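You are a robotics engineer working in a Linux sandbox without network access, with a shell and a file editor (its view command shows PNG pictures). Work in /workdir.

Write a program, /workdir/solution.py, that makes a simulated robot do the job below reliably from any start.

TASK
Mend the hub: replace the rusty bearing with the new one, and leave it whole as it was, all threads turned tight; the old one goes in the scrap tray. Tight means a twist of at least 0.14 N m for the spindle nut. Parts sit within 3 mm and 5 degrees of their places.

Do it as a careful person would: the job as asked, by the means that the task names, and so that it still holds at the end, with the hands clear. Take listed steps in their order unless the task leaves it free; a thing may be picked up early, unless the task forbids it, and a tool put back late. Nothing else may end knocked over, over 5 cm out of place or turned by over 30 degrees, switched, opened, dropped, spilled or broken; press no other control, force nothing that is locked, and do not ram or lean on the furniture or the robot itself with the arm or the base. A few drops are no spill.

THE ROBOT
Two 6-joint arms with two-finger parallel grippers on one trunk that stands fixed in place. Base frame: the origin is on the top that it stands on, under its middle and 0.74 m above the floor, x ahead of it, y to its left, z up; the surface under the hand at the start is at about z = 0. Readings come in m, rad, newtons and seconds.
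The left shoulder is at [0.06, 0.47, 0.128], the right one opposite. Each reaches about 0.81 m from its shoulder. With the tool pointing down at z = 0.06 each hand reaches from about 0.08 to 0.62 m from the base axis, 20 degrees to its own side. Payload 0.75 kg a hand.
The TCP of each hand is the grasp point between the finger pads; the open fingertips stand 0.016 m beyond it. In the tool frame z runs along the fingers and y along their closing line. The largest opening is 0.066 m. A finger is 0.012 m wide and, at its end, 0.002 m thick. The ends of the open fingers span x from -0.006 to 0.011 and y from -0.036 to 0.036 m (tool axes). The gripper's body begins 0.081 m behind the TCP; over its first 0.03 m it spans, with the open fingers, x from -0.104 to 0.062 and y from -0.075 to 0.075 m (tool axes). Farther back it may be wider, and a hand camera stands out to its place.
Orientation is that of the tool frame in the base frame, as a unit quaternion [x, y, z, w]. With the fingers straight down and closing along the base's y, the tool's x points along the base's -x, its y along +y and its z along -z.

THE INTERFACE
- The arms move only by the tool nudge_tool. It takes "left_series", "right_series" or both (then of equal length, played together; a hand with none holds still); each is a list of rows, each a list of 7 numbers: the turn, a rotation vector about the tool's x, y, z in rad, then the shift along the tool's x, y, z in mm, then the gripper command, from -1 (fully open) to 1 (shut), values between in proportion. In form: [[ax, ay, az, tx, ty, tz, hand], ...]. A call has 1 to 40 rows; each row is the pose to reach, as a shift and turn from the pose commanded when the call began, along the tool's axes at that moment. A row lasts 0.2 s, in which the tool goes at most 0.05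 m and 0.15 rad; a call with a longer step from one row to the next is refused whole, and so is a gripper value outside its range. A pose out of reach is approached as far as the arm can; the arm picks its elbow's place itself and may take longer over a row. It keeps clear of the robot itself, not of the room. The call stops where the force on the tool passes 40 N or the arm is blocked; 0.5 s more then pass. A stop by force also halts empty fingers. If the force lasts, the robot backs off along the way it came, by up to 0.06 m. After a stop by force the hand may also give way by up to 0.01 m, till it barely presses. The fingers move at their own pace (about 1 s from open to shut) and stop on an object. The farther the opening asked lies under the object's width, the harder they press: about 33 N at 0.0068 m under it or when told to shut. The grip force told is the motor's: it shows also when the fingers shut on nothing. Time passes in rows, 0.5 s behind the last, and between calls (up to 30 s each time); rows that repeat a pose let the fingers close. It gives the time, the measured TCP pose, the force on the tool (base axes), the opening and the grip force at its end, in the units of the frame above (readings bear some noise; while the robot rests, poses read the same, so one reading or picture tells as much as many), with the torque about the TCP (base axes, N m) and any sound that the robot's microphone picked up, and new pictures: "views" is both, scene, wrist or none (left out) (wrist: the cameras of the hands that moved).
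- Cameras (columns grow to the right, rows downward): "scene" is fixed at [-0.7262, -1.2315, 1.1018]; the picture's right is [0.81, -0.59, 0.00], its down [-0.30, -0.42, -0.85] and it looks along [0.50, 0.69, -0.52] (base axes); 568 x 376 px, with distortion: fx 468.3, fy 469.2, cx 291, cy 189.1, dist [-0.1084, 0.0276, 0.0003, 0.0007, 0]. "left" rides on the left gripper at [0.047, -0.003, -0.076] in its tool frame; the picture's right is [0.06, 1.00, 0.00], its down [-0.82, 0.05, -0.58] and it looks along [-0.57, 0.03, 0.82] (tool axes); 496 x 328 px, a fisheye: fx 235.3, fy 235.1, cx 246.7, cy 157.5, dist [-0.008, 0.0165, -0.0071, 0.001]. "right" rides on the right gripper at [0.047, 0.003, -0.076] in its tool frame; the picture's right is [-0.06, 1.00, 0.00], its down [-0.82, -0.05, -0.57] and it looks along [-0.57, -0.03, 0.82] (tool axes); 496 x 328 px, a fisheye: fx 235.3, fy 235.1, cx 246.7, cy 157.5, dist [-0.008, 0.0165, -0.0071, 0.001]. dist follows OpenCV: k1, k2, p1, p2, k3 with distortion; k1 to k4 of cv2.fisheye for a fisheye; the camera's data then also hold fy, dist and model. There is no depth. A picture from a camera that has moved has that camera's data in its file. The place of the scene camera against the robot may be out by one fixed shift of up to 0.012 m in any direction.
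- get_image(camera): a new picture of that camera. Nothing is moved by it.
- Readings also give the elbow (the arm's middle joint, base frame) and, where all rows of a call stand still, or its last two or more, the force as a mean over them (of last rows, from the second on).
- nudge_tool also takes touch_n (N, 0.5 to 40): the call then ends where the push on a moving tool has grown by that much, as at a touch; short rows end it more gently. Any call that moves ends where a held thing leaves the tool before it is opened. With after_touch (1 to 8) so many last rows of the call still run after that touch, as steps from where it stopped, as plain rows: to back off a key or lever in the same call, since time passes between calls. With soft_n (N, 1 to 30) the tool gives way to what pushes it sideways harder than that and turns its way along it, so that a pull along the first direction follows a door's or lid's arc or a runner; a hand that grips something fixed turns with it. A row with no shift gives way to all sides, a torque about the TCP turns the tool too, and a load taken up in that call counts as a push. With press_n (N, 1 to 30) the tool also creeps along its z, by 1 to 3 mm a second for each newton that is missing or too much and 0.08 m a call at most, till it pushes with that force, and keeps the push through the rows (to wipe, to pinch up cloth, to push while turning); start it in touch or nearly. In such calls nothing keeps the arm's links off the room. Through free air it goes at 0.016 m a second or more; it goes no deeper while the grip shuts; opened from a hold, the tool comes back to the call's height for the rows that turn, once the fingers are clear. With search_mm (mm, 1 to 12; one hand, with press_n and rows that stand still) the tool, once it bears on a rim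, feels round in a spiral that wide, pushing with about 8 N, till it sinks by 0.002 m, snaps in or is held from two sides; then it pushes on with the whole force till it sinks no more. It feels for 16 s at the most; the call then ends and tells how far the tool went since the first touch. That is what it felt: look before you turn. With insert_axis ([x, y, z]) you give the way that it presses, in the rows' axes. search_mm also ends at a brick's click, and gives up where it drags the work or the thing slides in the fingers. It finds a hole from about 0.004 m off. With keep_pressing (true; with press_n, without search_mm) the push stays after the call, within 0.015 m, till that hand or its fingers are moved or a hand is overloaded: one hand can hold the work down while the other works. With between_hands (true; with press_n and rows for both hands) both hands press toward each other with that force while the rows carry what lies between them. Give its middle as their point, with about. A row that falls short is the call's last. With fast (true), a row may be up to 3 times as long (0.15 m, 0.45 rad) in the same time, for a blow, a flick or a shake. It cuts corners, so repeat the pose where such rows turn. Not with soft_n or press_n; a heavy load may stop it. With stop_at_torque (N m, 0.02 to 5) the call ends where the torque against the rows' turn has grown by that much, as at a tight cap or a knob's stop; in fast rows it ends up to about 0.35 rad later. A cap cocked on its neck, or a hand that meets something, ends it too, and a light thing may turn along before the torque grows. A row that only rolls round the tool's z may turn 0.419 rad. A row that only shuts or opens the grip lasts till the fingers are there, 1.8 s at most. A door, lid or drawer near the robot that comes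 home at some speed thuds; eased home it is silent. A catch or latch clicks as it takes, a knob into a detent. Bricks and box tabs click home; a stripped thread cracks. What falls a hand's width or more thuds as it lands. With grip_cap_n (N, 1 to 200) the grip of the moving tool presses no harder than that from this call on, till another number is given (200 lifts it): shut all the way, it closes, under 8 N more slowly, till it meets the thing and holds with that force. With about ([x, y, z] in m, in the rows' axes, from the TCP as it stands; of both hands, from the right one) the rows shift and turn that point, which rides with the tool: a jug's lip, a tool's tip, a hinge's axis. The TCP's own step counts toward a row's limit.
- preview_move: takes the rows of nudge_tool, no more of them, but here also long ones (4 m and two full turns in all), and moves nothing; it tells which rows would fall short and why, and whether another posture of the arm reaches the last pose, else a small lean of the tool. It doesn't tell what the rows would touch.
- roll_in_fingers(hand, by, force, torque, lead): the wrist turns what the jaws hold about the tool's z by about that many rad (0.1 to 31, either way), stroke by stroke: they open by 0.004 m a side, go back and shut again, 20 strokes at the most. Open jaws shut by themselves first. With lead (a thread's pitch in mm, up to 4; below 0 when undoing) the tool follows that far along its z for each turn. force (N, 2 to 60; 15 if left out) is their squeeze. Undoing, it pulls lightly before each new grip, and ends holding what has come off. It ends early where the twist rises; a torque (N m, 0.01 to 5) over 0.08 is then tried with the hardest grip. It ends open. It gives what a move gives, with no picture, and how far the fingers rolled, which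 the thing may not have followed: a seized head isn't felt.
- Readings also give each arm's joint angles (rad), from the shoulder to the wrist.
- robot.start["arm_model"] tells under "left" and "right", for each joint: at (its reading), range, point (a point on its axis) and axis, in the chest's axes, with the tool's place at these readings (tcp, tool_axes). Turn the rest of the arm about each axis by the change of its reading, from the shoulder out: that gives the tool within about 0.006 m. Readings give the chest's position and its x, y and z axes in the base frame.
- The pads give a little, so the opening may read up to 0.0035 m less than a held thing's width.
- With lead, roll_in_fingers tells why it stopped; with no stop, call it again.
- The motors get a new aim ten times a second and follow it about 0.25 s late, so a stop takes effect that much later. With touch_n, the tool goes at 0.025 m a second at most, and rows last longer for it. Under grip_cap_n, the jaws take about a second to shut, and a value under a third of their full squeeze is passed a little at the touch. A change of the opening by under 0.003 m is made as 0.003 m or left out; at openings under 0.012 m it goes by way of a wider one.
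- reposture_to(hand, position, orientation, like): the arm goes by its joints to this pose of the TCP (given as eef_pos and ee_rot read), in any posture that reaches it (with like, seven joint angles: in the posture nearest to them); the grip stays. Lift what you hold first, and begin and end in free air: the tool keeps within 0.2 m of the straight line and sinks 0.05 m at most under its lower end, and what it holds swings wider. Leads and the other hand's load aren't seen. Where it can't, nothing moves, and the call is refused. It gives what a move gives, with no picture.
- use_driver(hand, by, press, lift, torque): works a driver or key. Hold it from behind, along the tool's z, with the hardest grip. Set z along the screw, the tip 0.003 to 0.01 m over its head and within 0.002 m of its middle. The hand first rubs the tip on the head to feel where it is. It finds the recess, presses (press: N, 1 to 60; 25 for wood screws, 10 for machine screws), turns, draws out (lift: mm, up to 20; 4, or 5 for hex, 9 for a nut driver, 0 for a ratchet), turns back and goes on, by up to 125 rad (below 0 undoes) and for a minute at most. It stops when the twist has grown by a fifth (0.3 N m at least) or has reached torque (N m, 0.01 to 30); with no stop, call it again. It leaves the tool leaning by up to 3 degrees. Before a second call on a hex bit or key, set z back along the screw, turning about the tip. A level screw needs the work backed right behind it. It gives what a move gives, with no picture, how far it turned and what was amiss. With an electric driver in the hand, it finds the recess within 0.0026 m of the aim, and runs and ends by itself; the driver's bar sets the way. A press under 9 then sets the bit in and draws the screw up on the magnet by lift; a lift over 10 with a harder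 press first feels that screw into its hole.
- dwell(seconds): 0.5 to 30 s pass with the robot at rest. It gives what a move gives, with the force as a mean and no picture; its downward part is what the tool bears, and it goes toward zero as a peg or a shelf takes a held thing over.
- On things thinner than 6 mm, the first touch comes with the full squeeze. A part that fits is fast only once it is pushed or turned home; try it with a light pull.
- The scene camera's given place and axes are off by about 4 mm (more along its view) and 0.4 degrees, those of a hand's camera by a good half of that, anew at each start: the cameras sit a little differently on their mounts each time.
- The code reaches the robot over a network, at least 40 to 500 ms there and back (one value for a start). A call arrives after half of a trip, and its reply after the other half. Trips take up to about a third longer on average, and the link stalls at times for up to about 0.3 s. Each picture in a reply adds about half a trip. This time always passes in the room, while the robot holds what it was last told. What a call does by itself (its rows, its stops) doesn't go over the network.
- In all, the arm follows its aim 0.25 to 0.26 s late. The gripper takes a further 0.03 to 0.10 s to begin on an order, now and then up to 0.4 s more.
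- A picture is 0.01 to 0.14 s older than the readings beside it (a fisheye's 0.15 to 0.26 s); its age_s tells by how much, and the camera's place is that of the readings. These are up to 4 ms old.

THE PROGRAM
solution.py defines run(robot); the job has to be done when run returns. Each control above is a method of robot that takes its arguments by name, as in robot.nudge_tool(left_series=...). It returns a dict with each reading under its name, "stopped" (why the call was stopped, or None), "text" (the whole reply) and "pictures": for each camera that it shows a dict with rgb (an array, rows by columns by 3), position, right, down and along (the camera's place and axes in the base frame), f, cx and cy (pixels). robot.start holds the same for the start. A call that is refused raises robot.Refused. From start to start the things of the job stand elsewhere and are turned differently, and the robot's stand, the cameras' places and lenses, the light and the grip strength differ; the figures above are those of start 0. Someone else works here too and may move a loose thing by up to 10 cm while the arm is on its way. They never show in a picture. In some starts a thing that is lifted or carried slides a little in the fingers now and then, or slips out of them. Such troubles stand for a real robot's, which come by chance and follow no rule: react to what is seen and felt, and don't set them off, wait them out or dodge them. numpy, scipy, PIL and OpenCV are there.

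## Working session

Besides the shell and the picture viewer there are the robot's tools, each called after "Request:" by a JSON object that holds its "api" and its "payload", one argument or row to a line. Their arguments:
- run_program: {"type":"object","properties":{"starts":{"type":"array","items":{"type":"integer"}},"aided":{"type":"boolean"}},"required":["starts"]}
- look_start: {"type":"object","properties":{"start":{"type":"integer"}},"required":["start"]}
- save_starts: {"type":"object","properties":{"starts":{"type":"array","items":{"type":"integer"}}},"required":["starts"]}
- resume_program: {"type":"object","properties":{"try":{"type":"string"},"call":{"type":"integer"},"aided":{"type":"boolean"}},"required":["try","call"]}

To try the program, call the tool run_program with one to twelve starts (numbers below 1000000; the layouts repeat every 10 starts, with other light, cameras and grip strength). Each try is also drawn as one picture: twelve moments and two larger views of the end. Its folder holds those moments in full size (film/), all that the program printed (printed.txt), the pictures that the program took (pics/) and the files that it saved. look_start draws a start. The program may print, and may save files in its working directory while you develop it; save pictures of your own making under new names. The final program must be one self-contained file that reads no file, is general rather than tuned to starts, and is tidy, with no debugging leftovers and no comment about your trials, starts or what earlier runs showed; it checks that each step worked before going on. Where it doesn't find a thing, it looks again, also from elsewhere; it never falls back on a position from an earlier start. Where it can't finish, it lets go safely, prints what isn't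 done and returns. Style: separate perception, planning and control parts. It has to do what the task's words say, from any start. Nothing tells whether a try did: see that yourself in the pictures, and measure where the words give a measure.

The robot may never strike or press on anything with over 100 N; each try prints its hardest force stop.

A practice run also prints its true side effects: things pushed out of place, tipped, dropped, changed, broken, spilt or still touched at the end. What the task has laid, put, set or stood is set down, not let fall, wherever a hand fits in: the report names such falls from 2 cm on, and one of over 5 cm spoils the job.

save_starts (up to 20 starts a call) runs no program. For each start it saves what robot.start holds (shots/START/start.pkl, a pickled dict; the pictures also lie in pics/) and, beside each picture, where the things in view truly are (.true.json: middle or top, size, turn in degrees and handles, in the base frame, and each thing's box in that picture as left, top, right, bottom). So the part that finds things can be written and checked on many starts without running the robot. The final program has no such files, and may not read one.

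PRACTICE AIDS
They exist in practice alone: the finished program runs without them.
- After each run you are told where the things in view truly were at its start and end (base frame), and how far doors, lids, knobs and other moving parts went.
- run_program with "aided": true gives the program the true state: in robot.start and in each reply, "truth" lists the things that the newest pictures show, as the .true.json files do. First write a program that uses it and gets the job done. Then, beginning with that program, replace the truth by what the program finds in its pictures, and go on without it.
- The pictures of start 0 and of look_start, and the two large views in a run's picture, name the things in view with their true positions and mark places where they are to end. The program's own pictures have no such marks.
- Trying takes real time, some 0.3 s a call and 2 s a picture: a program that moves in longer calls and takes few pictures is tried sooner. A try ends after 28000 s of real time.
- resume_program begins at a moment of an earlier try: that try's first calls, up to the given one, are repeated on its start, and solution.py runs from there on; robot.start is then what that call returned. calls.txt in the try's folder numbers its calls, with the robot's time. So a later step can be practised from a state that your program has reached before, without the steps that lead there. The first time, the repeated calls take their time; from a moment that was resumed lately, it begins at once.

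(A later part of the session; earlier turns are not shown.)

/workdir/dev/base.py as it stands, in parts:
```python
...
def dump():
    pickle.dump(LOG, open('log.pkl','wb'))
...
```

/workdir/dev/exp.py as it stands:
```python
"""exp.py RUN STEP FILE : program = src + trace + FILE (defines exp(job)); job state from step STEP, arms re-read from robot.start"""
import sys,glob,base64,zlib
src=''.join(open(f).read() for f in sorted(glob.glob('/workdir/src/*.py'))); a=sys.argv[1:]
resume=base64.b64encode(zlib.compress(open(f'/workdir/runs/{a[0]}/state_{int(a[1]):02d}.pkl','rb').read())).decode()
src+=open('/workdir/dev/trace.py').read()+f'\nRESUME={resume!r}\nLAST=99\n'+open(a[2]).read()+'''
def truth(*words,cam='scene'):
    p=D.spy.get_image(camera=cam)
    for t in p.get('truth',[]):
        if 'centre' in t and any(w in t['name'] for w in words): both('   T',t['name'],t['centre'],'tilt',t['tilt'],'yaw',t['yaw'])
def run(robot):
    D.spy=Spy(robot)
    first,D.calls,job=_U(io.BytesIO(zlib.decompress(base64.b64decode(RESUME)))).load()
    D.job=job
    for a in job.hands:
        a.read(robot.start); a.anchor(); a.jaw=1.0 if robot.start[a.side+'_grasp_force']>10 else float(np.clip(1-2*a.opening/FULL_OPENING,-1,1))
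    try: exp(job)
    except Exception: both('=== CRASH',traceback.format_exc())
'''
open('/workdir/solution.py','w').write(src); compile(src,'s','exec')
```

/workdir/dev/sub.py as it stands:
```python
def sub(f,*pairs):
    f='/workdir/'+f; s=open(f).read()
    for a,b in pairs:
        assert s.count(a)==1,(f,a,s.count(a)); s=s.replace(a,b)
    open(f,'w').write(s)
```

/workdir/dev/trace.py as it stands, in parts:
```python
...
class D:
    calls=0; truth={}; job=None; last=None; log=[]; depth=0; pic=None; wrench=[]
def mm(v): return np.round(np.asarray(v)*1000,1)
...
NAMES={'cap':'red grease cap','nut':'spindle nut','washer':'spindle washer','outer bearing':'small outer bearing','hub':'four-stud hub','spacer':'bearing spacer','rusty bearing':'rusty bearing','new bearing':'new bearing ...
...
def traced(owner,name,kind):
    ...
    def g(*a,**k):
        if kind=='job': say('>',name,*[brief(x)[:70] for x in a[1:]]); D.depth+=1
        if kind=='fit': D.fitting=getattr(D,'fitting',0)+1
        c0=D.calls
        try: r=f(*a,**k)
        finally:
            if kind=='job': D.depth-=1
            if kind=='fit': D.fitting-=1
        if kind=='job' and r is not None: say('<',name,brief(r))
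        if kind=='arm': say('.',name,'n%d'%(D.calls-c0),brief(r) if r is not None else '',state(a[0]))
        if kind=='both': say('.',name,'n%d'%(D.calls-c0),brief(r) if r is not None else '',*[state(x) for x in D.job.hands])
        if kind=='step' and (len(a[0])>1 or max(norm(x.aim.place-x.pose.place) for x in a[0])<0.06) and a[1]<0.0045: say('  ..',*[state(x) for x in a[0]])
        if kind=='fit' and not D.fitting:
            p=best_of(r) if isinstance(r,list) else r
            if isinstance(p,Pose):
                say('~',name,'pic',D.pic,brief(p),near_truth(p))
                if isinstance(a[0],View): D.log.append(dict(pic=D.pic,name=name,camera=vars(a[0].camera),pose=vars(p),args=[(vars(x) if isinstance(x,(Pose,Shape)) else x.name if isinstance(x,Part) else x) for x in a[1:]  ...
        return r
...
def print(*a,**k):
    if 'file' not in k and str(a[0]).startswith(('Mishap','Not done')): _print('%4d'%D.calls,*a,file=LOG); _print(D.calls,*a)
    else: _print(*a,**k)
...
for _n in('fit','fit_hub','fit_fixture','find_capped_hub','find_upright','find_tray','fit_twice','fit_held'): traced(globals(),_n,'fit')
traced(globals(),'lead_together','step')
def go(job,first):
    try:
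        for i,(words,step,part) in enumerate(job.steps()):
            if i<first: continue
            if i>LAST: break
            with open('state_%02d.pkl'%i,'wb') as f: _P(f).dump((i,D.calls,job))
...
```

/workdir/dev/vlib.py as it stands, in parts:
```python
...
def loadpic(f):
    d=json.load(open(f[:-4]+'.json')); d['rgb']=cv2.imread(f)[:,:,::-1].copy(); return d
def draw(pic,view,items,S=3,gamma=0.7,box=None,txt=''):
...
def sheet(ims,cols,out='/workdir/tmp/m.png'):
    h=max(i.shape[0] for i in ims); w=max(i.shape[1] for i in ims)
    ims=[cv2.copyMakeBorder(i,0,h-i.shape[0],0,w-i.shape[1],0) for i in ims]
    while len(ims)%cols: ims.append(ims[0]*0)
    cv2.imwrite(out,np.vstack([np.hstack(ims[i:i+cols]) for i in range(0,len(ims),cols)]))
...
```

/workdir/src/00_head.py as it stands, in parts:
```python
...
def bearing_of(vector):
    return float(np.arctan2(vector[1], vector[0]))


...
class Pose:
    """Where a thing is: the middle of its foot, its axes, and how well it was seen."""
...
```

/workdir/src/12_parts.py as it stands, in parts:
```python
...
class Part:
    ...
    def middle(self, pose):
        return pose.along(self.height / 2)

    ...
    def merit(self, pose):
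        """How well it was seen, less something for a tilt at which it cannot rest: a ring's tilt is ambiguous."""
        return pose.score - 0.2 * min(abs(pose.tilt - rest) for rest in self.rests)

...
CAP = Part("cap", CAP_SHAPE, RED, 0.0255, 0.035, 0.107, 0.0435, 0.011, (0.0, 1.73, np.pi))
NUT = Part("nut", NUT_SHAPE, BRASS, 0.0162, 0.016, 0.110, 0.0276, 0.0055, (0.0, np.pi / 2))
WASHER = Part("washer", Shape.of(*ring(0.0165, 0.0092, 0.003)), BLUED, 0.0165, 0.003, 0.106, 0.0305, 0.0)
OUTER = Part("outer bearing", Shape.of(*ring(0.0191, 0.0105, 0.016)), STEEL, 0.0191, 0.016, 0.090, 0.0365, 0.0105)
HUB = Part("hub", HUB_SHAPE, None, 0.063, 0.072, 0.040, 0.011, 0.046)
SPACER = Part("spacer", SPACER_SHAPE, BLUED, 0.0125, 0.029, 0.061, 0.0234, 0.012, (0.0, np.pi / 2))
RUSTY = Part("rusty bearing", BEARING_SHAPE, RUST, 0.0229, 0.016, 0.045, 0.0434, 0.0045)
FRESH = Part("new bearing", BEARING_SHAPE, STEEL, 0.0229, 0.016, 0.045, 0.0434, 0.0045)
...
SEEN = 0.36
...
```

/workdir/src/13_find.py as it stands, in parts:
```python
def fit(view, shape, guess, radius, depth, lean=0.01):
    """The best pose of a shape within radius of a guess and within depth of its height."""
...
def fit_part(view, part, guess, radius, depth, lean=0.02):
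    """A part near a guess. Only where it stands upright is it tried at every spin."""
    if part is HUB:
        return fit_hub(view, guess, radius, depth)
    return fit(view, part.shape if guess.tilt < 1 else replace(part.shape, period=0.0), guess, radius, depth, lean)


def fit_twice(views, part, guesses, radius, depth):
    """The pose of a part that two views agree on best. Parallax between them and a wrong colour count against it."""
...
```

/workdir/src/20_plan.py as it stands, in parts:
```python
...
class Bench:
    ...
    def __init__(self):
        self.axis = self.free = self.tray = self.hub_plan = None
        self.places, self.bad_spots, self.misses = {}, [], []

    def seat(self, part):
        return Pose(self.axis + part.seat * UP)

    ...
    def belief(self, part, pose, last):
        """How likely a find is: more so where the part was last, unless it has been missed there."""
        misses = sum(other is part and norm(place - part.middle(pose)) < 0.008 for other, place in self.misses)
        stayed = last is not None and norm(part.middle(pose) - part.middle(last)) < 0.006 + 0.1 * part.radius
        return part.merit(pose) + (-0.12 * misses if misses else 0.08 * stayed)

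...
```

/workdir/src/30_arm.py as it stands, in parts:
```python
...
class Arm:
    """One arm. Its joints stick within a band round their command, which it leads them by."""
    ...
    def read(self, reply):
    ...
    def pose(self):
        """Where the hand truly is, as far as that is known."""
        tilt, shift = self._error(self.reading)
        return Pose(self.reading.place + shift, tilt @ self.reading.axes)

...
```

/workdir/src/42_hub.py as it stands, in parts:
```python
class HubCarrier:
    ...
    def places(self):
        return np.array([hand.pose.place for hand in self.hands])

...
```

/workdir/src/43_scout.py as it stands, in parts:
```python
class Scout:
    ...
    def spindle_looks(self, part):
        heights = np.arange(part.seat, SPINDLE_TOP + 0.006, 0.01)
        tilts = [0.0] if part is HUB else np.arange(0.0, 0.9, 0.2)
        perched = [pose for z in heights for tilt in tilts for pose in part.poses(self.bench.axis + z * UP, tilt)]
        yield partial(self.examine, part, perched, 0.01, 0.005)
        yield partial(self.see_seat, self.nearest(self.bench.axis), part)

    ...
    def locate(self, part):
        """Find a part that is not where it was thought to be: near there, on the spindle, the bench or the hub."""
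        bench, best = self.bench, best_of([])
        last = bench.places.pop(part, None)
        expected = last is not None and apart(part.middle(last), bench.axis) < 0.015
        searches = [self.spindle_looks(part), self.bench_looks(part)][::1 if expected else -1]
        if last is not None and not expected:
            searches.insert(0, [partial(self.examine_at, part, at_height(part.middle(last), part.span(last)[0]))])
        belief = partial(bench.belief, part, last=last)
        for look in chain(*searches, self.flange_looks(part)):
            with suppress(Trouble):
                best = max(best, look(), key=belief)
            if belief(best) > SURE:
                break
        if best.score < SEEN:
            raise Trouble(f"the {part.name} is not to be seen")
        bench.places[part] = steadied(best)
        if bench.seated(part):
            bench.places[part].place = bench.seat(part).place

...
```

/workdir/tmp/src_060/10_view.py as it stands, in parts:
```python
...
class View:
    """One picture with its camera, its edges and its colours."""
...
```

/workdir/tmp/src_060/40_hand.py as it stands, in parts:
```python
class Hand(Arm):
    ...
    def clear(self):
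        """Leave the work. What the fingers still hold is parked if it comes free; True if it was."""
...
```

```bash
cd /workdir && n=$(grep -n "=== step 17" runs/063_start47/trace.txt | head -1 | cut -d: -f1); sed -n $((n)),$((n+150))p runs/063_start47/trace.txt | cut -c1-200
```

```text
=== step 17 after call 509 fit the washer
 509  > mount washer
 509   > fetch washer
 509    > take washer
 509     > reach_for washer
 509      > grasp left washer P([234.9 190.7   0.2] tilt 0.0 yaw -85 s0.00) 0.051 ()
 509      < grasp (-3.105 0)
 514      . settle n2  l [233.3 191.3  64.4] off[ 0.5  0.8 -0.3] F[ 1. -1.  6.] Tz-0.03 w0.0660
 515      ~ fit pic 515 P([235.2 190.6   0.3] tilt 0.1 yaw -85 s0.94) indle washer d[ 1.2 -0.4 -0.2] t0 y-175.0
 516      . settle n1  l [233.1 191.1  29.4] off[0.4 0.6 0. ] F[ 2. -2.  5.] Tz-0.03 w0.0510
 517      ~ fit pic 517 P([235.2 190.5   0.4] tilt 0.2 yaw -85 s0.89) indle washer d[ 1.2 -0.5 -0.1] t0 y-175.0
 519      . settle n2  l [232.9 189.8  23.8] off[-0.  -0.5 -0.8] F[ 1. -2.  6.] Tz0.00 w0.0510
 520        .. l [232.8 189.7  20.8] off[-0.1 -0.6 -0.8] F[ 1. -2.  5.] Tz0.02 w0.0510
 521        .. l [233.  189.7  18.7] off[ 0.1 -0.6  0.1] F[ 2. -2.  5.] Tz0.02 w0.0510
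 522        .. l [233.1 189.3  16.6] off[ 0.2 -1.   1. ] F[ 2. -4. 15.] Tz-0.05 w0.0505
 522      . lower n3 True l [233.1 189.3  16.6] off[ 0.2 -1.   1. ] F[ 2. -4. 15.] Tz-0.05 w0.0505
 523     < reach_for P([235.2 190.5   0.7] tilt 0.0 yaw 0 s0.00)
 524     . jaws n1  l [232.6 188.9  16.8] off[-0.5 -0.4  0.2] F[-1.  2. -1.] Tz-0.06 w0.0304
 524     > draw_up
 525      > gauge
 526       W spindle washer [0.233, 0.19, 0.018] tilt 0 yaw -180.0 was [0.234, 0.191, 0.002] -175.0
 526       ~ fit_held pic 526 P([233.8 189.8  17.4] tilt 0.6 yaw 0 s0.84) indle washer d[ 0.8 -0.2  0.9] t0 y-180.0
 526   < fetch left
 526   > slide_on
 526    > hook_on
 530     . settle n1  l [138.   53.  152.8] off[-1.3 -0.8  1.7] F[ 0. -2.  6.] Tz-0.03 w0.0304
 530     > gauge
 531      W spindle washer [0.138, 0.051, 0.138] tilt 11 yaw -81.0 was [0.233, 0.19, 0.018] -180.0
 531      ~ fit_held pic 531 P([138.   51.9 136.9] tilt 12.0 yaw 99 s0.67) indle washer d[-0.   0.9  0.4] t11 y-81.0
 535     !! stopped in row 6 (left hand): the held thing left the tool; the commanded pose is now the measured one
 535 Mishap: the left arm was stopped: stopped in row 6 (left hand): the held thing left the tool; the commanded pose is now the measured one.
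 535  > recover washer
 538   > locate washer
 538    > examine washer (P([139.8  50.6 106. ] tilt 0.0 yaw 0 s0.00) P([139.5  50.6 109. ] til 0.01 0.005
 542     . settle n1  l [131.8  29.2 191. ] off[-0.7 -0.6  0. ] F[  3. -17.   3.] Tz-0.05 w0.0655
 543     W spindle washer [0.136, 0.058, 0.118] tilt 47 yaw -89.0 was [0.138, 0.051, 0.138] -81.0
 547     . settle n1  l [148.5  71.6 191.8] off[1.5 0.2 0.8] F[ 1. -7. -3.] Tz0.02 w0.0655
 548     ~ fit_twice pic 548 P([137.4  57.9 114.1] tilt 35.4 yaw 128 s0.51) indle washer d[ 1.4 -0.1 -2.4] t47 y-89.0
 548    < examine P([137.4  57.9 114.1] tilt 35.4 yaw 128 s0.51)
 548    > see_seat left washer
 552     . settle n1  l [140.2  47.2 159.9] off[-0.1 -0.9 -0.1] F[-2. 14. -3.] Tz0.05 w0.0655
 553     ~ fit pic 553 P([136.3  54.8 107.8] tilt 0.3 yaw 0 s0.35) uter bearing d[-3.7  4.8 17.8] t0 y-99.0 | indle washer d[ 0.3 -3.2 -8.7] t47 y-89.0
 553    < see_seat P([136.3  54.8 107.8] tilt 0.3 yaw 0 s0.35)
 553    > survey
 563    < survey (   )
 563    ~ find_upright pic 563 P([107.3 -77.8   0. ] tilt 0.0 yaw 0 s0.41) 
 563    > find_changes (   ) washer arr
 563    < find_changes ()
 563    > examine washer (P([107.3 -77.8   0. ] tilt 0.0 yaw 0 s0.00)) 0.02 0.012
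 567     . settle n1  r [ 90.6 -91.2  44.4] off[0.7 0.1 0.4] F[1. 3. 5.] Tz-0.04 w0.0658
 572     . settle n1  r [123.7 -62.9  46.9] off[-0.9  1.2  2.9] F[0. 2. 4.] Tz-0.03 w0.0658
 573     ~ fit_twice pic 573 P([ 88.  -84.1  -0.8] tilt 0.0 yaw -0 s-0.11) 
 573    < examine P([ 88.  -84.1  -0.8] tilt 0.0 yaw -0 s-0.11)
 573    > examine washer (P([331.6 336.9   0. ] tilt 0.0 yaw 0 s0.00)) 0.02 0.012
 573    > examine washer (P([140.5  96.6  72. ] tilt 0.0 yaw 0 s0.00)) 0.02 0.012
 579     . settle n1  l [118.8  95.3 117.1] off[ 0.3 -2.4  1.1] F[-0. -2.  5.] Tz-0.04 w0.0655
 584     . settle n1  l [162.8  94.4 118.4] off[ 0.4 -1.1  2.4] F[-0. -2.  6.] Tz0.01 w0.0655
 585     ~ fit_twice pic 585 P([125.3  94.3  71.5] tilt 0.1 yaw -0 s0.17) 
 585    < examine P([125.3  94.3  71.5] tilt 0.1 yaw -0 s0.17)
 585    > examine washer (P([93.8 51.3 72. ] tilt 0.0 yaw 0 s0.00)) 0.02 0.012
 589     . settle n1  l [101.9  30.4 116.5] off[ 0.7 -0.2  0.5] F[ 0. -2.  6.] Tz0.03 w0.0655
 594     . settle n1  l [ 86.7  72.3 118.3] off[0.3 0.3 2.3] F[ 0. -2.  5.] Tz0.02 w0.0655
 595     ~ fit_twice pic 595 P([93.  42.5 72.7] tilt 0.1 yaw 0 s0.06) 
 595    < examine P([93.  42.5 72.7] tilt 0.1 yaw 0 s0.06)
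 595    > examine washer (P([139.1   4.7  72. ] tilt 0.0 yaw 0 s0.00)) 0.02 0.012
 599     . settle n1  l [122.6  16.6 117.3] off[ 1.4 -0.7  1.3] F[ 1. -2.  5.] Tz-0.04 w0.0655
 604     . settle n1  l [158.6  -9.2 118.9] off[ 1.5 -1.1  2.9] F[ 0. -4.  4.] Tz0.05 w0.0655
 605     ~ fit_twice pic 605 P([157.    9.   72.6] tilt 0.1 yaw 0 s0.15) 
 605    < examine P([157.    9.   72.6] tilt 0.1 yaw 0 s0.15)
 605    > examine washer (P([185.8  50.   72. ] tilt 0.0 yaw 0 s0.00)) 0.02 0.012
 609     . settle n1  l [184.5  70.2 119.6] off[-0.6 -1.7  3.6] F[ 2. -1.  6.] Tz-0.03 w0.0655
 614     . settle n1  l [186.3  27.8 117.9] off[-0.1 -0.1  1.9] F[ 1. -3.  6.] Tz-0.04 w0.0655
 615     ~ fit_twice pic 615 P([187.9  39.7  73.6] tilt 0.1 yaw 0 s0.06) 
 615    < examine P([187.9  39.7  73.6] tilt 0.1 yaw 0 s0.06)
 615 Mishap: the washer is not to be seen.
 615  > recover washer
 618   > locate washer
 618    > survey
 629    < survey (   )
 629    ~ find_upright pic 629 P([107.6 -78.3   0. ] tilt 0.0 yaw 0 s0.40) 
 629    > find_changes (   ) washer arr
 629    < find_changes ()
 629    > examine washer (P([107.6 -78.3   0. ] tilt 0.0 yaw 0 s0.00)) 0.02 0.012
 633     . settle n1  r [ 91.5 -89.9  45.9] off[1.2 1.9 1.9] F[1. 4. 5.] Tz-0.08 w0.0658
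 638     . settle n1  r [125.5 -62.7  47. ] off[0.6 2.  3. ] F[0. 3. 5.] Tz-0.03 w0.0658
 639     ~ fit_twice pic 639 P([126.4 -80.3  -1.1] tilt 0.2 yaw 0 s0.01) 
 639    < examine P([126.4 -80.3  -1.1] tilt 0.2 yaw 0 s0.01)
 639    > examine washer (P([196.3 387.2   0. ] tilt 0.0 yaw 0 s0.00)) 0.02 0.012
 649    > examine washer (P([236.3 277.7   0. ] tilt 0.0 yaw 0 s0.00)) 0.02 0.012
 653     . settle n1  l [237.1 301.1  72.8] off[-0.2  1.5  3.8] F[-0. -2.  6.] Tz0.02 w0.0655
 658     . settle n1  l [237.2 256.3  72.1] off[1.8 0.6 3.1] F[-1. -1.  6.] Tz-0.03 w0.0655
 659     ~ fit_twice pic 659 P([232.9 280.2  -0.3] tilt 0.1 yaw 0 s-0.63) 
 659    < examine P([232.9 280.2  -0.3] tilt 0.1 yaw 0 s-0.63)
 659    > examine washer (P([139.8  50.6 106. ] tilt 0.0 yaw 0 s0.00) P([139.5  50.6 109. ] til 0.01 0.005
 663     . settle n1  l [131.5  28.8 191.2] off[-1.  -1.   0.2] F[  3. -16.   4.] Tz-0.02 w0.0655
 668     . settle n1  l [148.   71.6 190.8] off[ 1.   0.2 -0.2] F[  4. -15.   3.] Tz0.02 w0.0655
 669     ~ fit_twice pic 669 P([137.3  58.1 114.1] tilt 35.4 yaw 129 s0.50) indle washer d[ 1.3  0.1 -2.4] t47 y-89.0
 669    < examine P([137.3  58.1 114.1] tilt 35.4 yaw 129 s0.50)
 669    > see_seat left washer
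 673     . settle n1  l [139.6  47.6 159.7] off[-0.7 -0.5 -0.3] F[-1.  9. -1.] Tz-0.06 w0.0655
 674     ~ fit pic 674 P([140.9  49.8 106.2] tilt 0.1 yaw 0 s0.34) uter bearing d[ 0.9 -0.2 16.2] t0 y-99.0 | indle washer d[  4.9  -8.2 -10.3] t47 y-89.0
 674    < see_seat P([140.9  49.8 106.2] tilt 0.1 yaw 0 s0.34)
 674    > examine washer (P([140.5  96.6  72. ] tilt 0.0 yaw 0 s0.00)) 0.02 0.012
 678     . settle n1  l [117.3  96.4 117.3] off[-1.2 -1.3  1.3] F[ 1. -2.  6.] Tz0.07 w0.0655
 683     . settle n1  l [161.5  95.  118.5] off[-0.9 -0.5  2.5] F[ 2. -1.  5.] Tz0.00 w0.0655
 684     ~ fit_twice pic 684 P([125.1  93.6  70.7] tilt 0.2 yaw 0 s0.08) 
 684    < examine P([125.1  93.6  70.7] tilt 0.2 yaw 0 s0.08)
 684    > examine washer (P([93.8 51.3 72. ] tilt 0.0 yaw 0 s0.00)) 0.02 0.012
 688     . settle n1  l [102.1  28.6 118.9] off[ 0.9 -2.   2.9] F[-0. -3.  5.] Tz-0.03 w0.0655
 693     . settle n1  l [ 86.8  71.6 118.8] off[ 0.4 -0.4  2.8] F[ 1. -2.  5.] Tz0.01 w0.0655
 694     ~ fit_twice pic 694 P([94.8 61.1 72.9] tilt 0.0 yaw 0 s0.05) 
 694    < examine P([94.8 61.1 72.9] tilt 0.0 yaw 0 s0.05)
 694    > examine washer (P([139.1   4.7  72. ] tilt 0.0 yaw 0 s0.00)) 0.02 0.012
 698     . settle n1  l [121.4  17.3 118.6] off[ 0.2 -0.   2.6] F[ 0. -3.  5.] Tz0.03 w0.0655
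 703     . settle n1  l [158.8  -9.4 118.2] off[ 1.7 -1.3  2.2] F[ 0. -3.  5.] Tz0.01 w0.0655
 704     ~ fit_twice pic 704 P([156.8   8.4  71.7] tilt 0.0 yaw -0 s0.17) 
 704    < examine P([156.8   8.4  71.7] tilt 0.0 yaw -0 s0.17)
 704    > examine washer (P([185.8  50.   72. ] tilt 0.0 yaw 0 s0.00)) 0.02 0.012
 708     . settle n1  l [184.6  72.6 117. ] off[-0.5  0.7  1. ] F[ 2. -1.  5.] Tz-0.01 w0.0655
 713     . settle n1  l [187.   27.4 117.2] off[ 0.6 -0.5  1.2] F[ 2. -2.  6.] Tz-0.02 w0.0655
 714     ~ fit_twice pic 714 P([187.7  40.   73.8] tilt 0.1 yaw 0 s0.04) 
 714    < examine P([187.7  40.   73.8] tilt 0.1 yaw 0 s0.04)
 714  > mount washer
 714   > fetch washer
 714    > take washer
 714     > reach_for washer
 714      > grasp left washer P([137.3  58.1 114.1] tilt 35.4 yaw 129 s0.50) 0.051 ()
 714      < grasp (-0.9057 -0.6171)
 718      . settle n1  l [133.6  63.3 192.2] off[ 0.2  0.3 -0. ] F[ 1. 11. -3.] Tz-0.16 w0.0655
 719      ~ fit pic 719 P([138.   56.4 115.4] tilt 35.4 yaw 130 s0.45) indle washer d[ 2.  -1.6 -1.1] t47 y-89.0
 721      . settle n2  l [134.9  60.3 158.9] off[ 0.9 -0.4 -0.2] F[-1. -2.  6.] Tz0.17 w0.0505
 722      ~ fit pic 722 P([137.7  56.9 116.8] tilt 35.4 yaw 132 s0.52) indle washer d[ 1.7 -1.1  0.3] t47 y-89.0
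 727      . settle n5  l [132.   61.5 130. ] off[-1.4 -0.2  0.7] F[-0. -2.  6.] Tz0.18 w0.0505
 727     < reach_for P([137.7  56.9 116.8] tilt 35.4 yaw 132 s0.52)
 728     . jaws n1  l [137.9  63.6 131.1] off[4.5 1.9 1.8] F[2. 6. 8.] Tz0.15 w0.0304
 728     > draw_up
 729        .. l [131.8  61.4 132.1] off[-6.1 -2.2 -3. ] F[ 1. -4. -3.] Tz-0.33 w0.0167
 729 Mishap: the washer slipped from the fingers.
 729  > recover washer
 731   . jaws n1  l [128.7  60.9 131.5] off[-3.1 -0.5 -0.6] F[-0.  0.  1.] Tz0.17 w0.0226
 733   > locate washer
 733    > examine washer (P([139.8  50.6 106. ] tilt 0.0 yaw 0 s0.00) P([139.5  50.6 109. ] til 0.01 0.005
 737     . settle n1  l [132.9  29.5 192. ] off[ 0.4 -0.3  1. ] F[  2. -11.   2.] Tz-0.02 w0.0660
 738     W four-stud hub [0.14, 0.049, 0.076] tilt 0 yaw -100.0 was [0.141, 0.051, 0.076] -99.0
 738     W spindle washer [0.142, 0.054, 0.119] tilt 47 yaw -107.0 was [0.136, 0.058, 0.118] -89.0
 742     . settle n1  l [146.9  71.2 190.9] off[-0.1 -0.2 -0.1] F[  2. -12.   2.] Tz0.02 w0.0660
 743     ~ fit_twice pic 743 P([138.6  54.2 125.1] tilt 34.0 yaw 66 s0.44) indle washer d[-3.4  0.2  7.6] t47 y-107.0
 743    < examine P([138.6  54.2 125.1] tilt 34.0 yaw 66 s0.44)
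 743    > see_seat left washer
 747     . settle n1  l [139.2  48.7 158.6] off[-1.1  0.6 -1.4] F[-1.  0.  2.] Tz0.02 w0.0660
 748     ~ fit pic 748 P([142.1  52.2 105.9] tilt 0.0 yaw 0 s0.34) uter bearing d[ 2.1  2.2 15.9] t0 y-101.0 | indle washer d[  0.1  -1.8 -11.6] t47 y-107.0
```

```bash
cd /workdir && cat dev/sab.py; for d in runs/05[3-9]_* runs/06*; do f=$d/trace.txt; [ -f $f ] || f=$d/printed.txt; echo "$d: $(grep -h 'Mishap\|=== finished\|TROUBLE\|Not done' $f | sed 's/Mishap: //; s/; the commanded.*//; s/stopped in row [0-9]* //' | cut -c1-90 | head -6 | tr '\n' '|')"; done
```

```text
# ===== deliberate drops, to practise the recoveries (development only) =====
def sab_key(robot): return '%.3f'%robot.start['left_eef_pos'][1]+'%.3f'%robot.start['right_eef_pos'][2]
def arm_sabotage(items):
    for it in items:
        if it[0]=='hub':
            def mk(n,side,frac):
                inner=HubCarrier.move; cnt=[0]
                def move(self,places,rounds=1):
                    cnt[0]+=1
                    if cnt[0]==n:
                        inner(self,self.places()+frac*(places-self.places()))
                        h=self.hands[side] if side in(0,1) else D.job.near if side=='near' else D.job.near.partner
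                        both('   SAB hub',h.side,'foot',mm(self.foot())); h.jaws(0.04); self.check_hold()
                    return inner(self,places,rounds)
                HubCarrier.move=move
            mk(*it[1:])
        else:
            def mk(name,nth,rel,lean,yaw):
                inner=Hand.draw_up; cnt=[0]
                def draw_up(self):
                    inner(self)
                    if self.load.part.name==name:
                        cnt[0]+=1
                        if cnt[0]==nth:
                            p=self.bench.axis+np.array(rel)*[1,self.outward,1]
                            self.travel(self.load.hand_over(p,self.chain.facing(p)+yaw,lean),0.003)
                            both('   SAB drop',name,mm(p)); self.jaws(0.066); self.jaws(0.0); self.check_hold()
                Hand.draw_up=draw_up
            mk(*it)
runs/053_start10:  149 the left arm was stopped on its way: (left hand): the held thing left the tool| 539 the nut is not where it was.| 551 the nut is not where it was.| 567 the nut is not where it was.| 644 the nut is not where it was.| 686 the fingers do not find the nut.|
runs/053_start14: === finished 733|
runs/053_start15:  243 a stud of the hub is not in the fingers.| 305 the hub is not to be seen.| 365 the hub is not to be seen.| 425 the hub is not to be seen.| 484 the hub is not to be seen.| 536 the hub is not to be seen.|
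runs/053_start16: === finished 693|
runs/053_start19:  220 a stud of the hub is not in the fingers.| 259 the fingers do not find the outer bearing.| 284 the fingers do not find the outer bearing.| 308 the fingers do not find the outer bearing.| 330 the fingers do not find the outer bearing.| 348 the outer bearing is not where it was.|
runs/053_start21:  223 a stud of the hub is not in the fingers.| 261 the fingers do not find the outer bearing.| 281 the fingers do not find the outer bearing.| 302 the fingers do not find the outer bearing.| 325 the fingers do not find the outer bearing.| 348 the fingers do not find the outer bearing.|
runs/054_start0:  227 a stud of the hub is not in the fingers.| 314 the hub is not to be seen.| 362 the hub is not to be seen.| 410 the hub is not to be seen.| 458 the hub is not to be seen.| 506 the hub is not to be seen.|
runs/054_start4:  250 a stud of the hub is not in the fingers.| 332 the hub is not to be seen.| 378 the hub is not to be seen.| 424 the hub is not to be seen.| 471 the hub is not to be seen.| 517 the hub is not to be seen.|
runs/054_start5:  252 a stud of the hub is not in the fingers.| 355 the hub is not to be seen.| 407 the hub is not to be seen.| 470 the hub is not to be seen.| 535 the hub is not to be seen.| 599 the hub is not to be seen.|
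runs/054_start6:  258 a stud of the hub is not in the fingers.|=== finished 511|
runs/054_start7:  233 a stud of the hub is not in the fingers.| 300 a stud of the hub is not in the fingers.| 420 the left hand does not get to its place.|=== finished 589|
runs/054_start8:  199 the washer slipped from the fingers.| 237 the left arm was stopped on its way: (left hand): the held thing left the tool| 309 a stud of the hub is not in the fingers.|=== finished 402|
runs/055_start7: 
runs/056_start7: 
runs/057_start7:  239 a stud of the hub is not in the fingers.| 374 the left arm was stopped on its way: (left hand): the force on the tool passed its li| 477 the spacer is not where it was.|=== finished 939|
runs/058_start23: === finished 695|
runs/058_start24:  539 the outer bearing is not in its place.|=== finished 828|
runs/058_start25: === finished 725|
runs/058_start26: === finished 745|
runs/058_start27:  396 the left arm was stopped on its way: (left hand): the held thing left the tool| 554 the left arm was stopped on its way: (left hand): the held thing left the tool|=== finished 771|
runs/058_start28:   34 the new bearing is not where it was.|=== finished 783|
runs/058_start29: === finished 712|
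runs/058_start30:  312 the rusty bearing slipped from the fingers.| 528 the outer bearing is not in its place.| 574 the left arm was stopped on its way: (left hand): the held thing left the tool|=== finished 803|
runs/058_start31: === finished 708|
runs/058_start32:  538 the outer bearing is not in its place.| 617 the washer is not where it was.| 854 the cap does not snap in.|=== finished 921|
runs/059_start24: === finished 751|
runs/060_start33: the washer is not where it was.|
runs/060_start34: 
runs/060_start35: the spacer is not where it was.|the outer bearing is not in its place.|the fingers do not find the outer bearing.|the fingers do not find the outer bearing.|the fingers do not find the outer bearing.|the left arm was stopped on its way: row 1 steps farther than a row can; nothing moved.|
runs/060_start36: 
runs/060_start37: 
runs/060_start38: a stud of the hub is not in the fingers.|
runs/060_start39: the new bearing is not where it was.|a stud of the hub is not in the fingers.|a stud of the hub is not in the fingers.|a stud of the hub is not in the fingers.|the washer is not where it was.|
runs/060_start40: 
runs/060_start41: 
runs/060_start42: 
runs/061_start35:   43 the right arm was stopped on its way: (right hand): the held thing left the tool| 376 the left arm was stopped on its way: (left hand): the held thing left the tool|=== finished 794|
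runs/061_start38: === finished 741|
runs/061_start39:  341 the new bearing is not where it was.| 592 a stud of the hub is not in the fingers.| 796 a stud of the hub is not in the fingers.|1026 a stud of the hub is not in the fingers.|1272 a stud of the hub is not in the fingers.|1514 a stud of the hub is not in the fingers.|
runs/063_start29: === finished 708|
runs/063_start39: === finished 711|
runs/063_start43: === finished 722|
runs/063_start44:  519 the outer bearing is not in its place.|=== finished 826|
runs/063_start45: === finished 764|
runs/063_start46:   33 the new bearing is not where it was.| 514 a stud of the hub is not in the fingers.| 606 the hub has slid in the fingers.| 681 the hub has slid in the fingers.|=== finished 991|
runs/063_start47:  535 the left arm was stopped: (left hand): the held thing left the tool| 615 the washer is not to be seen.| 729 the washer slipped from the fingers.| 810 the washer is not to be seen.| 936 the fingers do not find the washer.|1046 the washer is not where it was.|
runs/063_start48:  484 a stud of the hub is not in the fingers.|=== finished 801|
runs/063_start51:  714 the cap does not snap in.|=== finished 812|
runs/063_start52:  175 the fingers do not find the washer.|=== finished 821|
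```

```bash
cd /workdir && cat dev/vlib.py && cat dev/sub.py && cat dev/mont.py && cp -r src tmp/src_063 && cat > tmp/e1.py <<'EOF'
def exp(job):
    hand=job.near; hand.load=None; job.bench.places[WASHER]=job.bench.seat(WASHER)
    hand.clear()
    out=[]
    inner=fit_twice
    def ft(views,part,guesses,radius,depth):
        out.append((views,)); return inner(views,part,guesses,radius,depth)
    globals()['fit_twice']=ft
    for look in job.scout.spindle_looks(WASHER): look()
    truth('washer')
    pickle.dump([[{k:(vars(x) if isinstance(x,Pose) else x) for k,x in vars(v).items()} for v in o[0]] for o in out],open('views.pkl','wb'))
EOF
python3 dev/exp.py 063_start47 17 tmp/e1.py; sed -n '533,540p' runs/063_start47/calls.txt | cut -c1-150
```

```text
import sys,json,glob,pickle,os
for f in sorted(glob.glob('/workdir/src/[012]*.py')): exec(open(f).read())
np.set_printoptions(precision=4, suppress=True, linewidth=200)
def loadpic(f):
    d=json.load(open(f[:-4]+'.json')); d['rgb']=cv2.imread(f)[:,:,::-1].copy(); return d
def draw(pic,view,items,S=3,gamma=0.7,box=None,txt=''):
    im=(255*(pic['rgb'][:,:,::-1]/255.)**gamma).astype(np.uint8).copy()
    im[view.usable<0.5]=im[view.usable<0.5]*0.7+np.array([50,0,0])
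    im=cv2.resize(im,None,fx=S,fy=S,interpolation=cv2.INTER_CUBIC); allp=[]
    for shape,pose in items:
        _,px,n=outline_in(view,shape,pose); off,w=nearest_edges(view,px,n,2.); allp.append(px)
        for u,o,ww in zip(px,off,w):
            if np.abs(u).max()<3000: cv2.circle(im,tuple(int(round((v+.5)*S-.5)) for v in u),1,(0,255,0) if ww>0.3 and abs(o)<0.9 else (0,0,255),-1 if S>2 else 0)
    if box is not None:
        c=(np.vstack(allp).min(0)+np.vstack(allp).max(0))/2; h,w_=pic['rgb'].shape[:2]
        x=int(np.clip(c[0]-box/2,0,w_-box)); y=int(np.clip(c[1]-box/2,0,h-box)); im=im[int(y*S):int(y*S)+int(box*S),int(x*S):int(x*S)+int(box*S)].copy()
    cv2.putText(im,txt,(3,14),0,0.45,(0,255,255),1)
    return im
def sheet(ims,cols,out='/workdir/tmp/m.png'):
    h=max(i.shape[0] for i in ims); w=max(i.shape[1] for i in ims)
    ims=[cv2.copyMakeBorder(i,0,h-i.shape[0],0,w-i.shape[1],0) for i in ims]
    while len(ims)%cols: ims.append(ims[0]*0)
    cv2.imwrite(out,np.vstack([np.hstack(ims[i:i+cols]) for i in range(0,len(ims),cols)]))
def shapefit(make,theta,obs,spread,iters=6,fixed=(),sig=0.003):
    """obs: list of [view,pose]; fits shared shape parameters and the poses."""
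    from scipy.optimize import least_squares
    names=[k for k in theta if k not in fixed]; th0=dict(theta); priors=[p for v,p in obs]
    for it in range(iters):
        sh=make(**theta); data=[]
        for v,p in obs:
            seen=sh.visible((v.camera.place-p.place)@p.axes); _,px,n=outline_in(v,sh,p); off,w=nearest_edges(v,px,n,3. if it<2 else 2. if it<4 else 1.5)
            data.append((seen,px+off[:,None]*n,n,np.sqrt(w)))
        def res(x):
            s=make(**{**theta,**{k:theta[k]+x[i]*1e-3 for i,k in enumerate(names)}}); out=[[(theta[k]+x[i]*1e-3-th0[k])/sig for i,k in enumerate(names)]]
            for j,((v,p),(seen,tg,n,w)) in enumerate(zip(obs,data)):
                d=x[len(names)+6*j:][:6]*[1e-3,1e-3,1e-3,1e-2,1e-2,1e-2]; q=Pose(p.place+d[:3],turn(d[3:])@p.axes)
                out+=[w*((v.project(q.apply(s.points[seen]))-tg)*n).sum(1), np.r_[q.place-priors[j].place,turn_vector(q.axes@priors[j].axes.T)]/spread*0.5]
            return np.concatenate(out)
        x=least_squares(res,np.zeros(len(names)+6*len(obs)),loss='soft_l1',f_scale=0.5,max_nfev=8,diff_step=None).x
        theta={**theta,**{k:theta[k]+x[i]*1e-3 for i,k in enumerate(names)}}
        for j,o in enumerate(obs):
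            d=x[len(names)+6*j:][:6]*[1e-3,1e-3,1e-3,1e-2,1e-2,1e-2]; o[1]=Pose(o[1].place+d[:3],turn(d[3:])@o[1].axes)
    print({k:round(v,4) for k,v in theta.items()})
    return theta
_M={}
def toolpose(r,side): return Pose(np.array(r[side+'_eef_pos']),Rotation.from_quat(r[side+'_ee_rot']).as_matrix())
def mount0(side,start=0):
    if (side,start) not in _M:
        S=pickle.load(open(f'/workdir/shots/{start}/start.pkl','rb')); t=toolpose(S,side); c=View(S['pictures'][side]).camera
        nom=Pose(t.axes.T@(c.place-t.place),t.axes.T@c.axes); _M[side,start]=(nom,calibrate_mount(S['pictures'][side],nom,0.066))
    return _M[side,start]
def oldlog(run):
    """views of the first dev harness (start 0)"""
    out=[]
    for tag,r in pickle.load(open(f'/workdir/runs/{run}/log.pkl','rb')):
        for side,pic in r['pictures'].items():
            if side=='scene' : continue
            nom,m=mount0(side); c=View(pic).camera; Rt=c.axes@nom.axes.T; t=Pose(c.place-Rt@nom.place,Rt)
            v=View(pic,Pose(t.apply(m.place),t.axes@m.axes)); w=r.get(side+'_gripper_width',0.066)
            for o in finger_outlines(w): v.hide(t.apply(o))
            v.tool=t; v.pic=pic; v.side=side; v.truth={x['name']:x for x in r.get('truth') or [] if 'centre' in x}; out.append(v)
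            if len(r['pictures'])>1: break
    return out
def survey_views(run):
    out=[]
    for o in pickle.load(open(f'/workdir/runs/{run}/views.pkl','rb')):
        t=Pose(**o['pose']); v=View(o['pic'],t.carry(Pose(**o['mount'])))
        for ol in finger_outlines(o['w']): v.hide(t.apply(ol))
        v.tool=t; v.pic=o['pic']; v.side=o['side']; v.tag=o['tag']; v.truth={x['name']:x for x in o['truth'] or [] if 'centre' in x}; out.append(v)
    return out
def logged(run):
    """fits.pkl entries with their views (picture files are numbered call + pictures so far)"""
    files=sorted((f for f in glob.glob(run+'/pics/*.png') if not os.path.basename(f).startswith('000')),key=lambda f:int(os.path.basename(f).split('_')[0]))
    nums=[int(os.path.basename(f).split('_')[0]) for f in files]
    calls=[int(l.split()[0]) for l in open(run+'/calls.txt') if 'get_image' in l][-len(files):]
    at=dict(zip(calls,files))
    for e in pickle.load(open(run+'/fits.pkl','rb')):
        if e['pic'] not in at: continue
        pic=loadpic(at[e['pic']]); v=View(pic,Pose(**e['camera'])); v.usable=np.unpackbits(e['usable'])[:v.usable.size].reshape(v.usable.shape).astype(np.float32); v.pic=pic
        yield e,v
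def sub(f,*pairs):
    f='/workdir/'+f; s=open(f).read()
    for a,b in pairs:
        assert s.count(a)==1,(f,a,s.count(a)); s=s.replace(a,b)
    open(f,'w').write(s)
import sys, cv2, numpy as np, os
def mont(files, out, cols=3, scale=1., rot=False, crop=None):
    ims=[]
    for f in files:
        im=cv2.imread(f) if isinstance(f,str) else f
        if crop: im=im[crop[1]:crop[3],crop[0]:crop[2]]
        if rot: im=im[::-1,::-1]
        im=cv2.resize(im,None,fx=scale,fy=scale,interpolation=cv2.INTER_CUBIC)
        if isinstance(f,str): cv2.putText(im,os.path.basename(f)[:-4],(3,14),0,0.5,(0,255,255),1)
        ims.append(im)
    h=max(i.shape[0] for i in ims); w=max(i.shape[1] for i in ims)
    ims=[cv2.copyMakeBorder(i,0,h-i.shape[0],0,w-i.shape[1],0) for i in ims]
    while len(ims)%cols: ims.append(ims[0]*0)
    cv2.imwrite(out,np.vstack([np.hstack(ims[i:i+cols]) for i in range(0,len(ims),cols)]))
if __name__=='__main__':
    import argparse
    a=argparse.ArgumentParser(); a.add_argument('files',nargs='+'); a.add_argument('-o',default='/workdir/tmp/m.png'); a.add_argument('-c',type=int,default=3); a.add_argument('-s',type=float,default=1); a.add_argument('-r',action='store_true'); a.add_argument('--crop',type=int,nargs=4)
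    a=a.parse_args(); mont(a.files,a.o,a.c,a.s,a.r,a.crop)
533 948.2 s nudge_tool
534 950.6 s nudge_tool
535 952.8 s nudge_tool
536 954.6 s nudge_tool
537 956.0 s nudge_tool
538 957.9 s nudge_tool
539 960.4 s nudge_tool
540 962.4 s nudge_tool
```

```bash
cd /workdir && python3 - <<'EOF'
import sys; sys.path.insert(0,'dev')
from sub import sub
sub('dev/trace.py',
("                if isinstance(a[0],View): D.log",
"""                if name=='fit_twice': D.log.append(dict(pic=None,name=name,pics=[v.call for v in a[0]],cameras=[vars(v.camera) for v in a[0]],usables=[np.packbits(v.usable>0) for v in a[0]],pose=vars(p),part=a[1].name,guesses=[vars(g) for g in a[2]],args=a[3:],truth=D.truth.get(NAMES[a[1].name])))
                if isinstance(a[0],View): D.log"""),
("traced(globals(),'lead_together','step')\n","""traced(globals(),'lead_together','step')
_look=Arm.look
def look(self):
    v=_look(self); v.call=D.calls; return v
Arm.look=look
"""))
open('dev/vlib.py','a').write('''
def twice(run):
    """fit_twice entries with their two views"""
    files=sorted((f for f in glob.glob(run+'/pics/*.png') if not os.path.basename(f).startswith('000')),key=lambda f:int(os.path.basename(f).split('_')[0]))
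    calls=[int(l.split()[0]) for l in open(run+'/calls.txt') if 'get_image' in l][-len(files):]
    at=dict(zip(calls,files)); parts={p.name:p for p in (CAP,NUT,WASHER,OUTER,HUB,SPACER,RUSTY,FRESH)}
    for e in pickle.load(open(run+'/fits.pkl','rb')):
        if e['name']!='fit_twice': continue
        vs=[]
        for c,cam,u in zip(e['pics'],e['cameras'],e['usables']):
            pic=loadpic(at[c]); v=View(pic,Pose(**cam)); v.usable=np.unpackbits(u)[:v.usable.size].reshape(v.usable.shape).astype(np.float32); v.pic=pic; vs.append(v)
        yield e,vs,parts[e['part']],[Pose(**g) for g in e['guesses']]
''')
sub('src/12_parts.py',("return pose.score - 0.2 * min(abs(pose.tilt - rest) for rest in self.rests)","return pose.score - 0.2 * min(0.4, *(abs(pose.tilt - rest) for rest in self.rests))"))
sub('src/43_scout.py',
("""        last = bench.places.pop(part, None)
        expected""","""        last = bench.lost[part] = bench.places.pop(part, None) or bench.lost.get(part)
        expected"""),
("""                best = max(best, look(), key=belief)
""","""                best = max(best, look(), key=lambda pose: (pose.score > SEEN, belief(pose)))
"""))
sub('src/20_plan.py',
("self.places, self.bad_spots, self.misses = {}, [], []","self.places, self.lost, self.bad_spots, self.misses = {}, {}, [], []"),
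)
EOF
cat > tmp/e1.py <<'EOF'
def exp(job):
    hand=job.near; hand.load=None; job.bench.places[WASHER]=job.bench.seat(WASHER)
    hand.clear()
    for look in job.scout.spindle_looks(WASHER): look()
    pickle.dump(D.log,open('fits.pkl','wb'))
EOF
python3 dev/exp.py 063_start47 17 tmp/e1.py
```

```text
(no output)
```

Request:
{"api": "resume_program", "payload": {
  "try": "063_start47",
  "call": 536,
  "aided": true
}}

```text
start 47: the program ran to its end; ended at 982 s after 17 calls; force stops 0; side effects: none; picture: runs/064_start47/film.png
truly, at the start (base frame, m): new bearing middle [0.247, -0.062, 0.008], turned 151.0 degrees; four-stud hub middle [0.14, 0.05, 0.076], turned -90.0 degrees; red grease cap middle [0.14, 0.05, 0.125], turned -90.0 degrees; scrap tray top [0.178, 0.32, 0.004], turned -70.0 degrees; scrap tray middle [0.178, 0.32, 0.014], turned -70.0 degrees; hub leaflet middle [0.427, 0.148, 0.133], turned -85.0 degrees
truly, at the end (base frame, m): four-stud hub middle [0.141, 0.051, 0.076], turned -99.0 degrees; small outer bearing middle [0.14, 0.05, 0.098], turned -99.0 degrees; spindle washer middle [0.136, 0.058, 0.118], turned -89.0 degrees; spindle nut middle [0.05, 0.171, 0.008], turned 73.0 degrees; red grease cap middle [0.14, 0.182, 0.018], turned 49.0 degrees; rusty bearing middle [0.181, 0.325, 0.012], turned -79.0 degrees; hub leaflet middle [0.427, 0.148, 0.133], turned -85.0 degrees; scrap tray middle [0.178, 0.32, 0.014], turned -70.0 degrees
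```

```bash
cd /workdir && cat runs/064_start47/trace.txt | cut -c1-180; cat > tmp/x1.py <<'EOF'
exec(open('/workdir/dev/vlib.py').read())
for e,vs,part,gs in twice('/workdir/runs/064_start47'):
    r,d=e['args']; print(len(gs),e['truth']['centre'],e['truth']['tilt'])
    fits=sorted((fit_part(vs[0],part,g,r,d,0.04) for g in gs),key=lambda p:-p.score)
    for p in fits[:8]:
        q=fit(vs[1],part.shape,p,.003,.002,.04)
        print(np.round(part.middle(p)*1000,1),round(np.degrees(p.tilt)),round(np.degrees(bearing_of(p.axes[:,2]))),round(p.score,2),round(q.score,2),np.round((q.place-p.place)*1000,1))
    p=fit_twice(vs,part,gs,r,d); print(part.middle(p),np.degrees(p.tilt),p.score)
    sheet([draw(v.pic,v,[(part.shape,q)],S=4,box=130) for q in (p,fits[0]) for v in vs],2)
EOF
python3 tmp/x1.py
```

```text
 511  > examine washer (P([139.8  50.6 106. ] tilt 0.0 yaw 0 s0.00) P([139.5  50.6 109. ] til 0.01 0.005
 515   . settle n1  l [131.6  29.1 190.6] off[-0.9 -0.7 -0.4] F[  3. -16.   4.] Tz-0.04 w0.0655
 520   . settle n1  l [147.5  73.3 190.5] off[ 0.5  1.9 -0.5] F[  1. -15.   4.] Tz0.02 w0.0655
 521   ~ fit_twice pic 521 P([137.1  57.8 114.2] tilt 35.3 yaw 128 s0.49) indle washer d[ 1.1 -0.2 -2.3] t47 y-89.0
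 521  < examine P([0. 0. 0.] tilt 0.0 yaw 0 s0.00)
 521  > see_seat left washer
 525   . settle n1  l [139.3  46.8 159.8] off[-1.  -1.3 -0.2] F[0. 5. 0.] Tz0.04 w0.0655
 526   ~ fit pic 526 P([142.3  50.7 105.2] tilt 0.1 yaw -0 s0.35) uter bearing d[ 2.3  0.7 15.2] t0 y-99.0 | indle washer d[  6.3  -7.3 -11.3] t47 y-89.0
 526  < see_seat P([142.3  50.7 105.2] tilt 0.1 yaw -0 s0.35)Traceback (most recent call last):
  File "/workdir/tmp/x1.py", line 2, in <module>
    for e,vs,part,gs in twice('/workdir/runs/064_start47'):
                        ~~~~~^^^^^^^^^^^^^^^^^^^^^^^^^^^^^
  File "<string>", line 91, in twice
KeyError: 516
```

View /workdir/tmp/m.png

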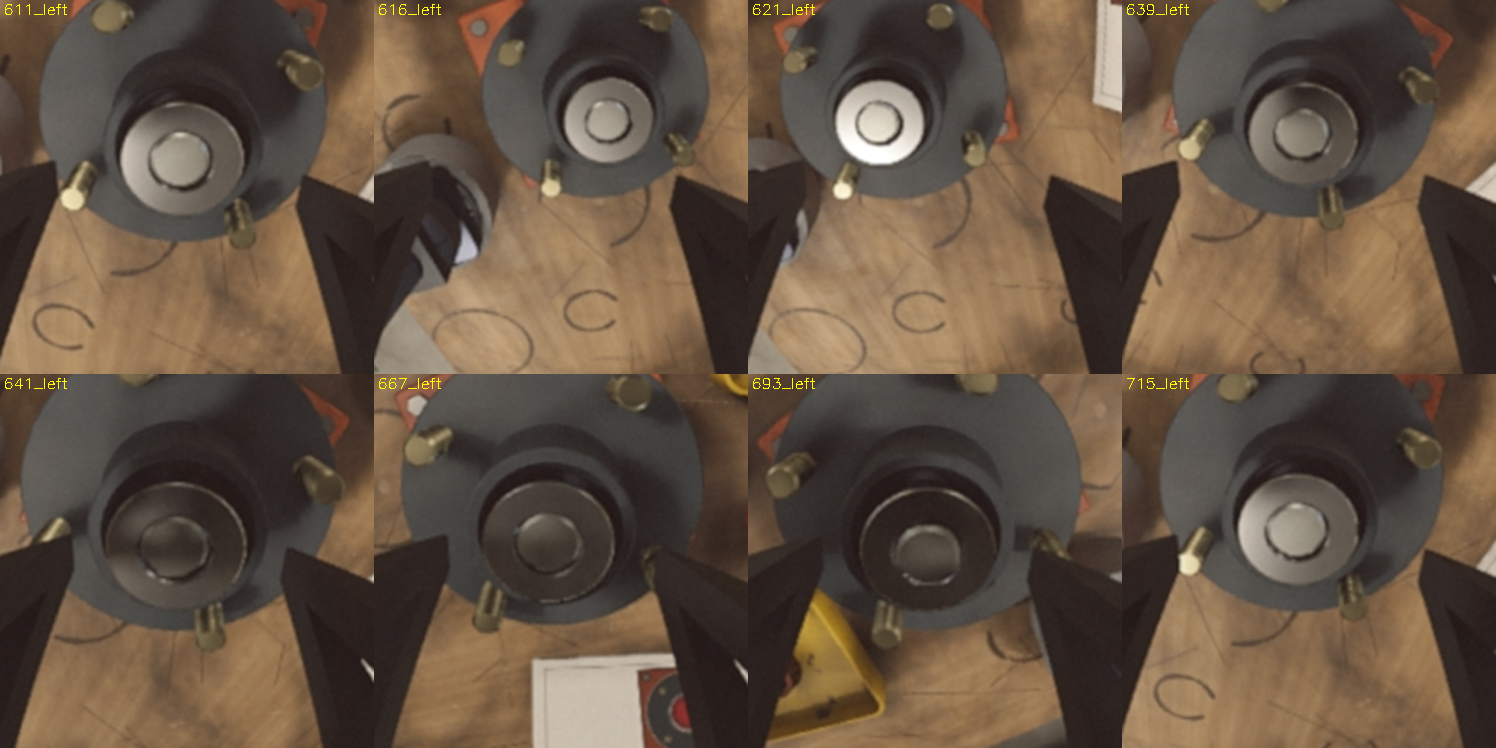

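```bash
cd /workdir && ls runs/064_start47/pics | head; python3 - <<'EOF'
import sys; sys.path.insert(0,'dev')
from sub import sub
sub('dev/trace.py',("v=_look(self); v.call=D.calls; return v","v=_look(self); v.call=D.looks; D.looks+=1; return v"),("calls=0; truth={};","calls=0; looks=0; truth={};"))
sub('dev/vlib.py',("""    calls=[int(l.split()[0]) for l in open(run+'/calls.txt') if 'get_image' in l][-len(files):]
    at=dict(zip(calls,files)); parts""","""    at=dict(enumerate(f for f in files if 'scene' not in f)); at.update({516:files[0],521:files[1]}); parts"""))
EOF
python3 tmp/x1.py
```

```text
601_left.json
601_left.png
606_left.json
606_left.png
612_left.json
612_left.png
171 [0.136, 0.058, 0.118] 47
[132.3  57.  128.1] 45 125 0.6 0.42 [ 1.   2.4 -0.1]
[136.6  58.5 115.4] 35 127 0.54 0.45 [-1.  -1.8 -0.1]
[136.4  58.5 116. ] 35 119 0.5 0.43 [-1.  -1.6 -0.1]
[132.3  57.2 127.6] 46 -96 0.48 0.31 [ 0.6  0.3 -0. ]
[128.2  57.7 137.5] 46 -104 0.45 0.32 [ 3.9  1.6 -0. ]
[131.   58.6 128.5] 46 -115 0.44 0.26 [-1.4 -0.9  0. ]
[135.2  58.1 117.8] 45 137 0.43 0.45 [-0.1 -1.   0. ]
[127.9  57.8 138. ] 46 -100 0.43 0.31 [ 4.   1.6 -0. ]
[0.1366 0.0585 0.1154] 35.31324491384724 0.4894137036477237
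```

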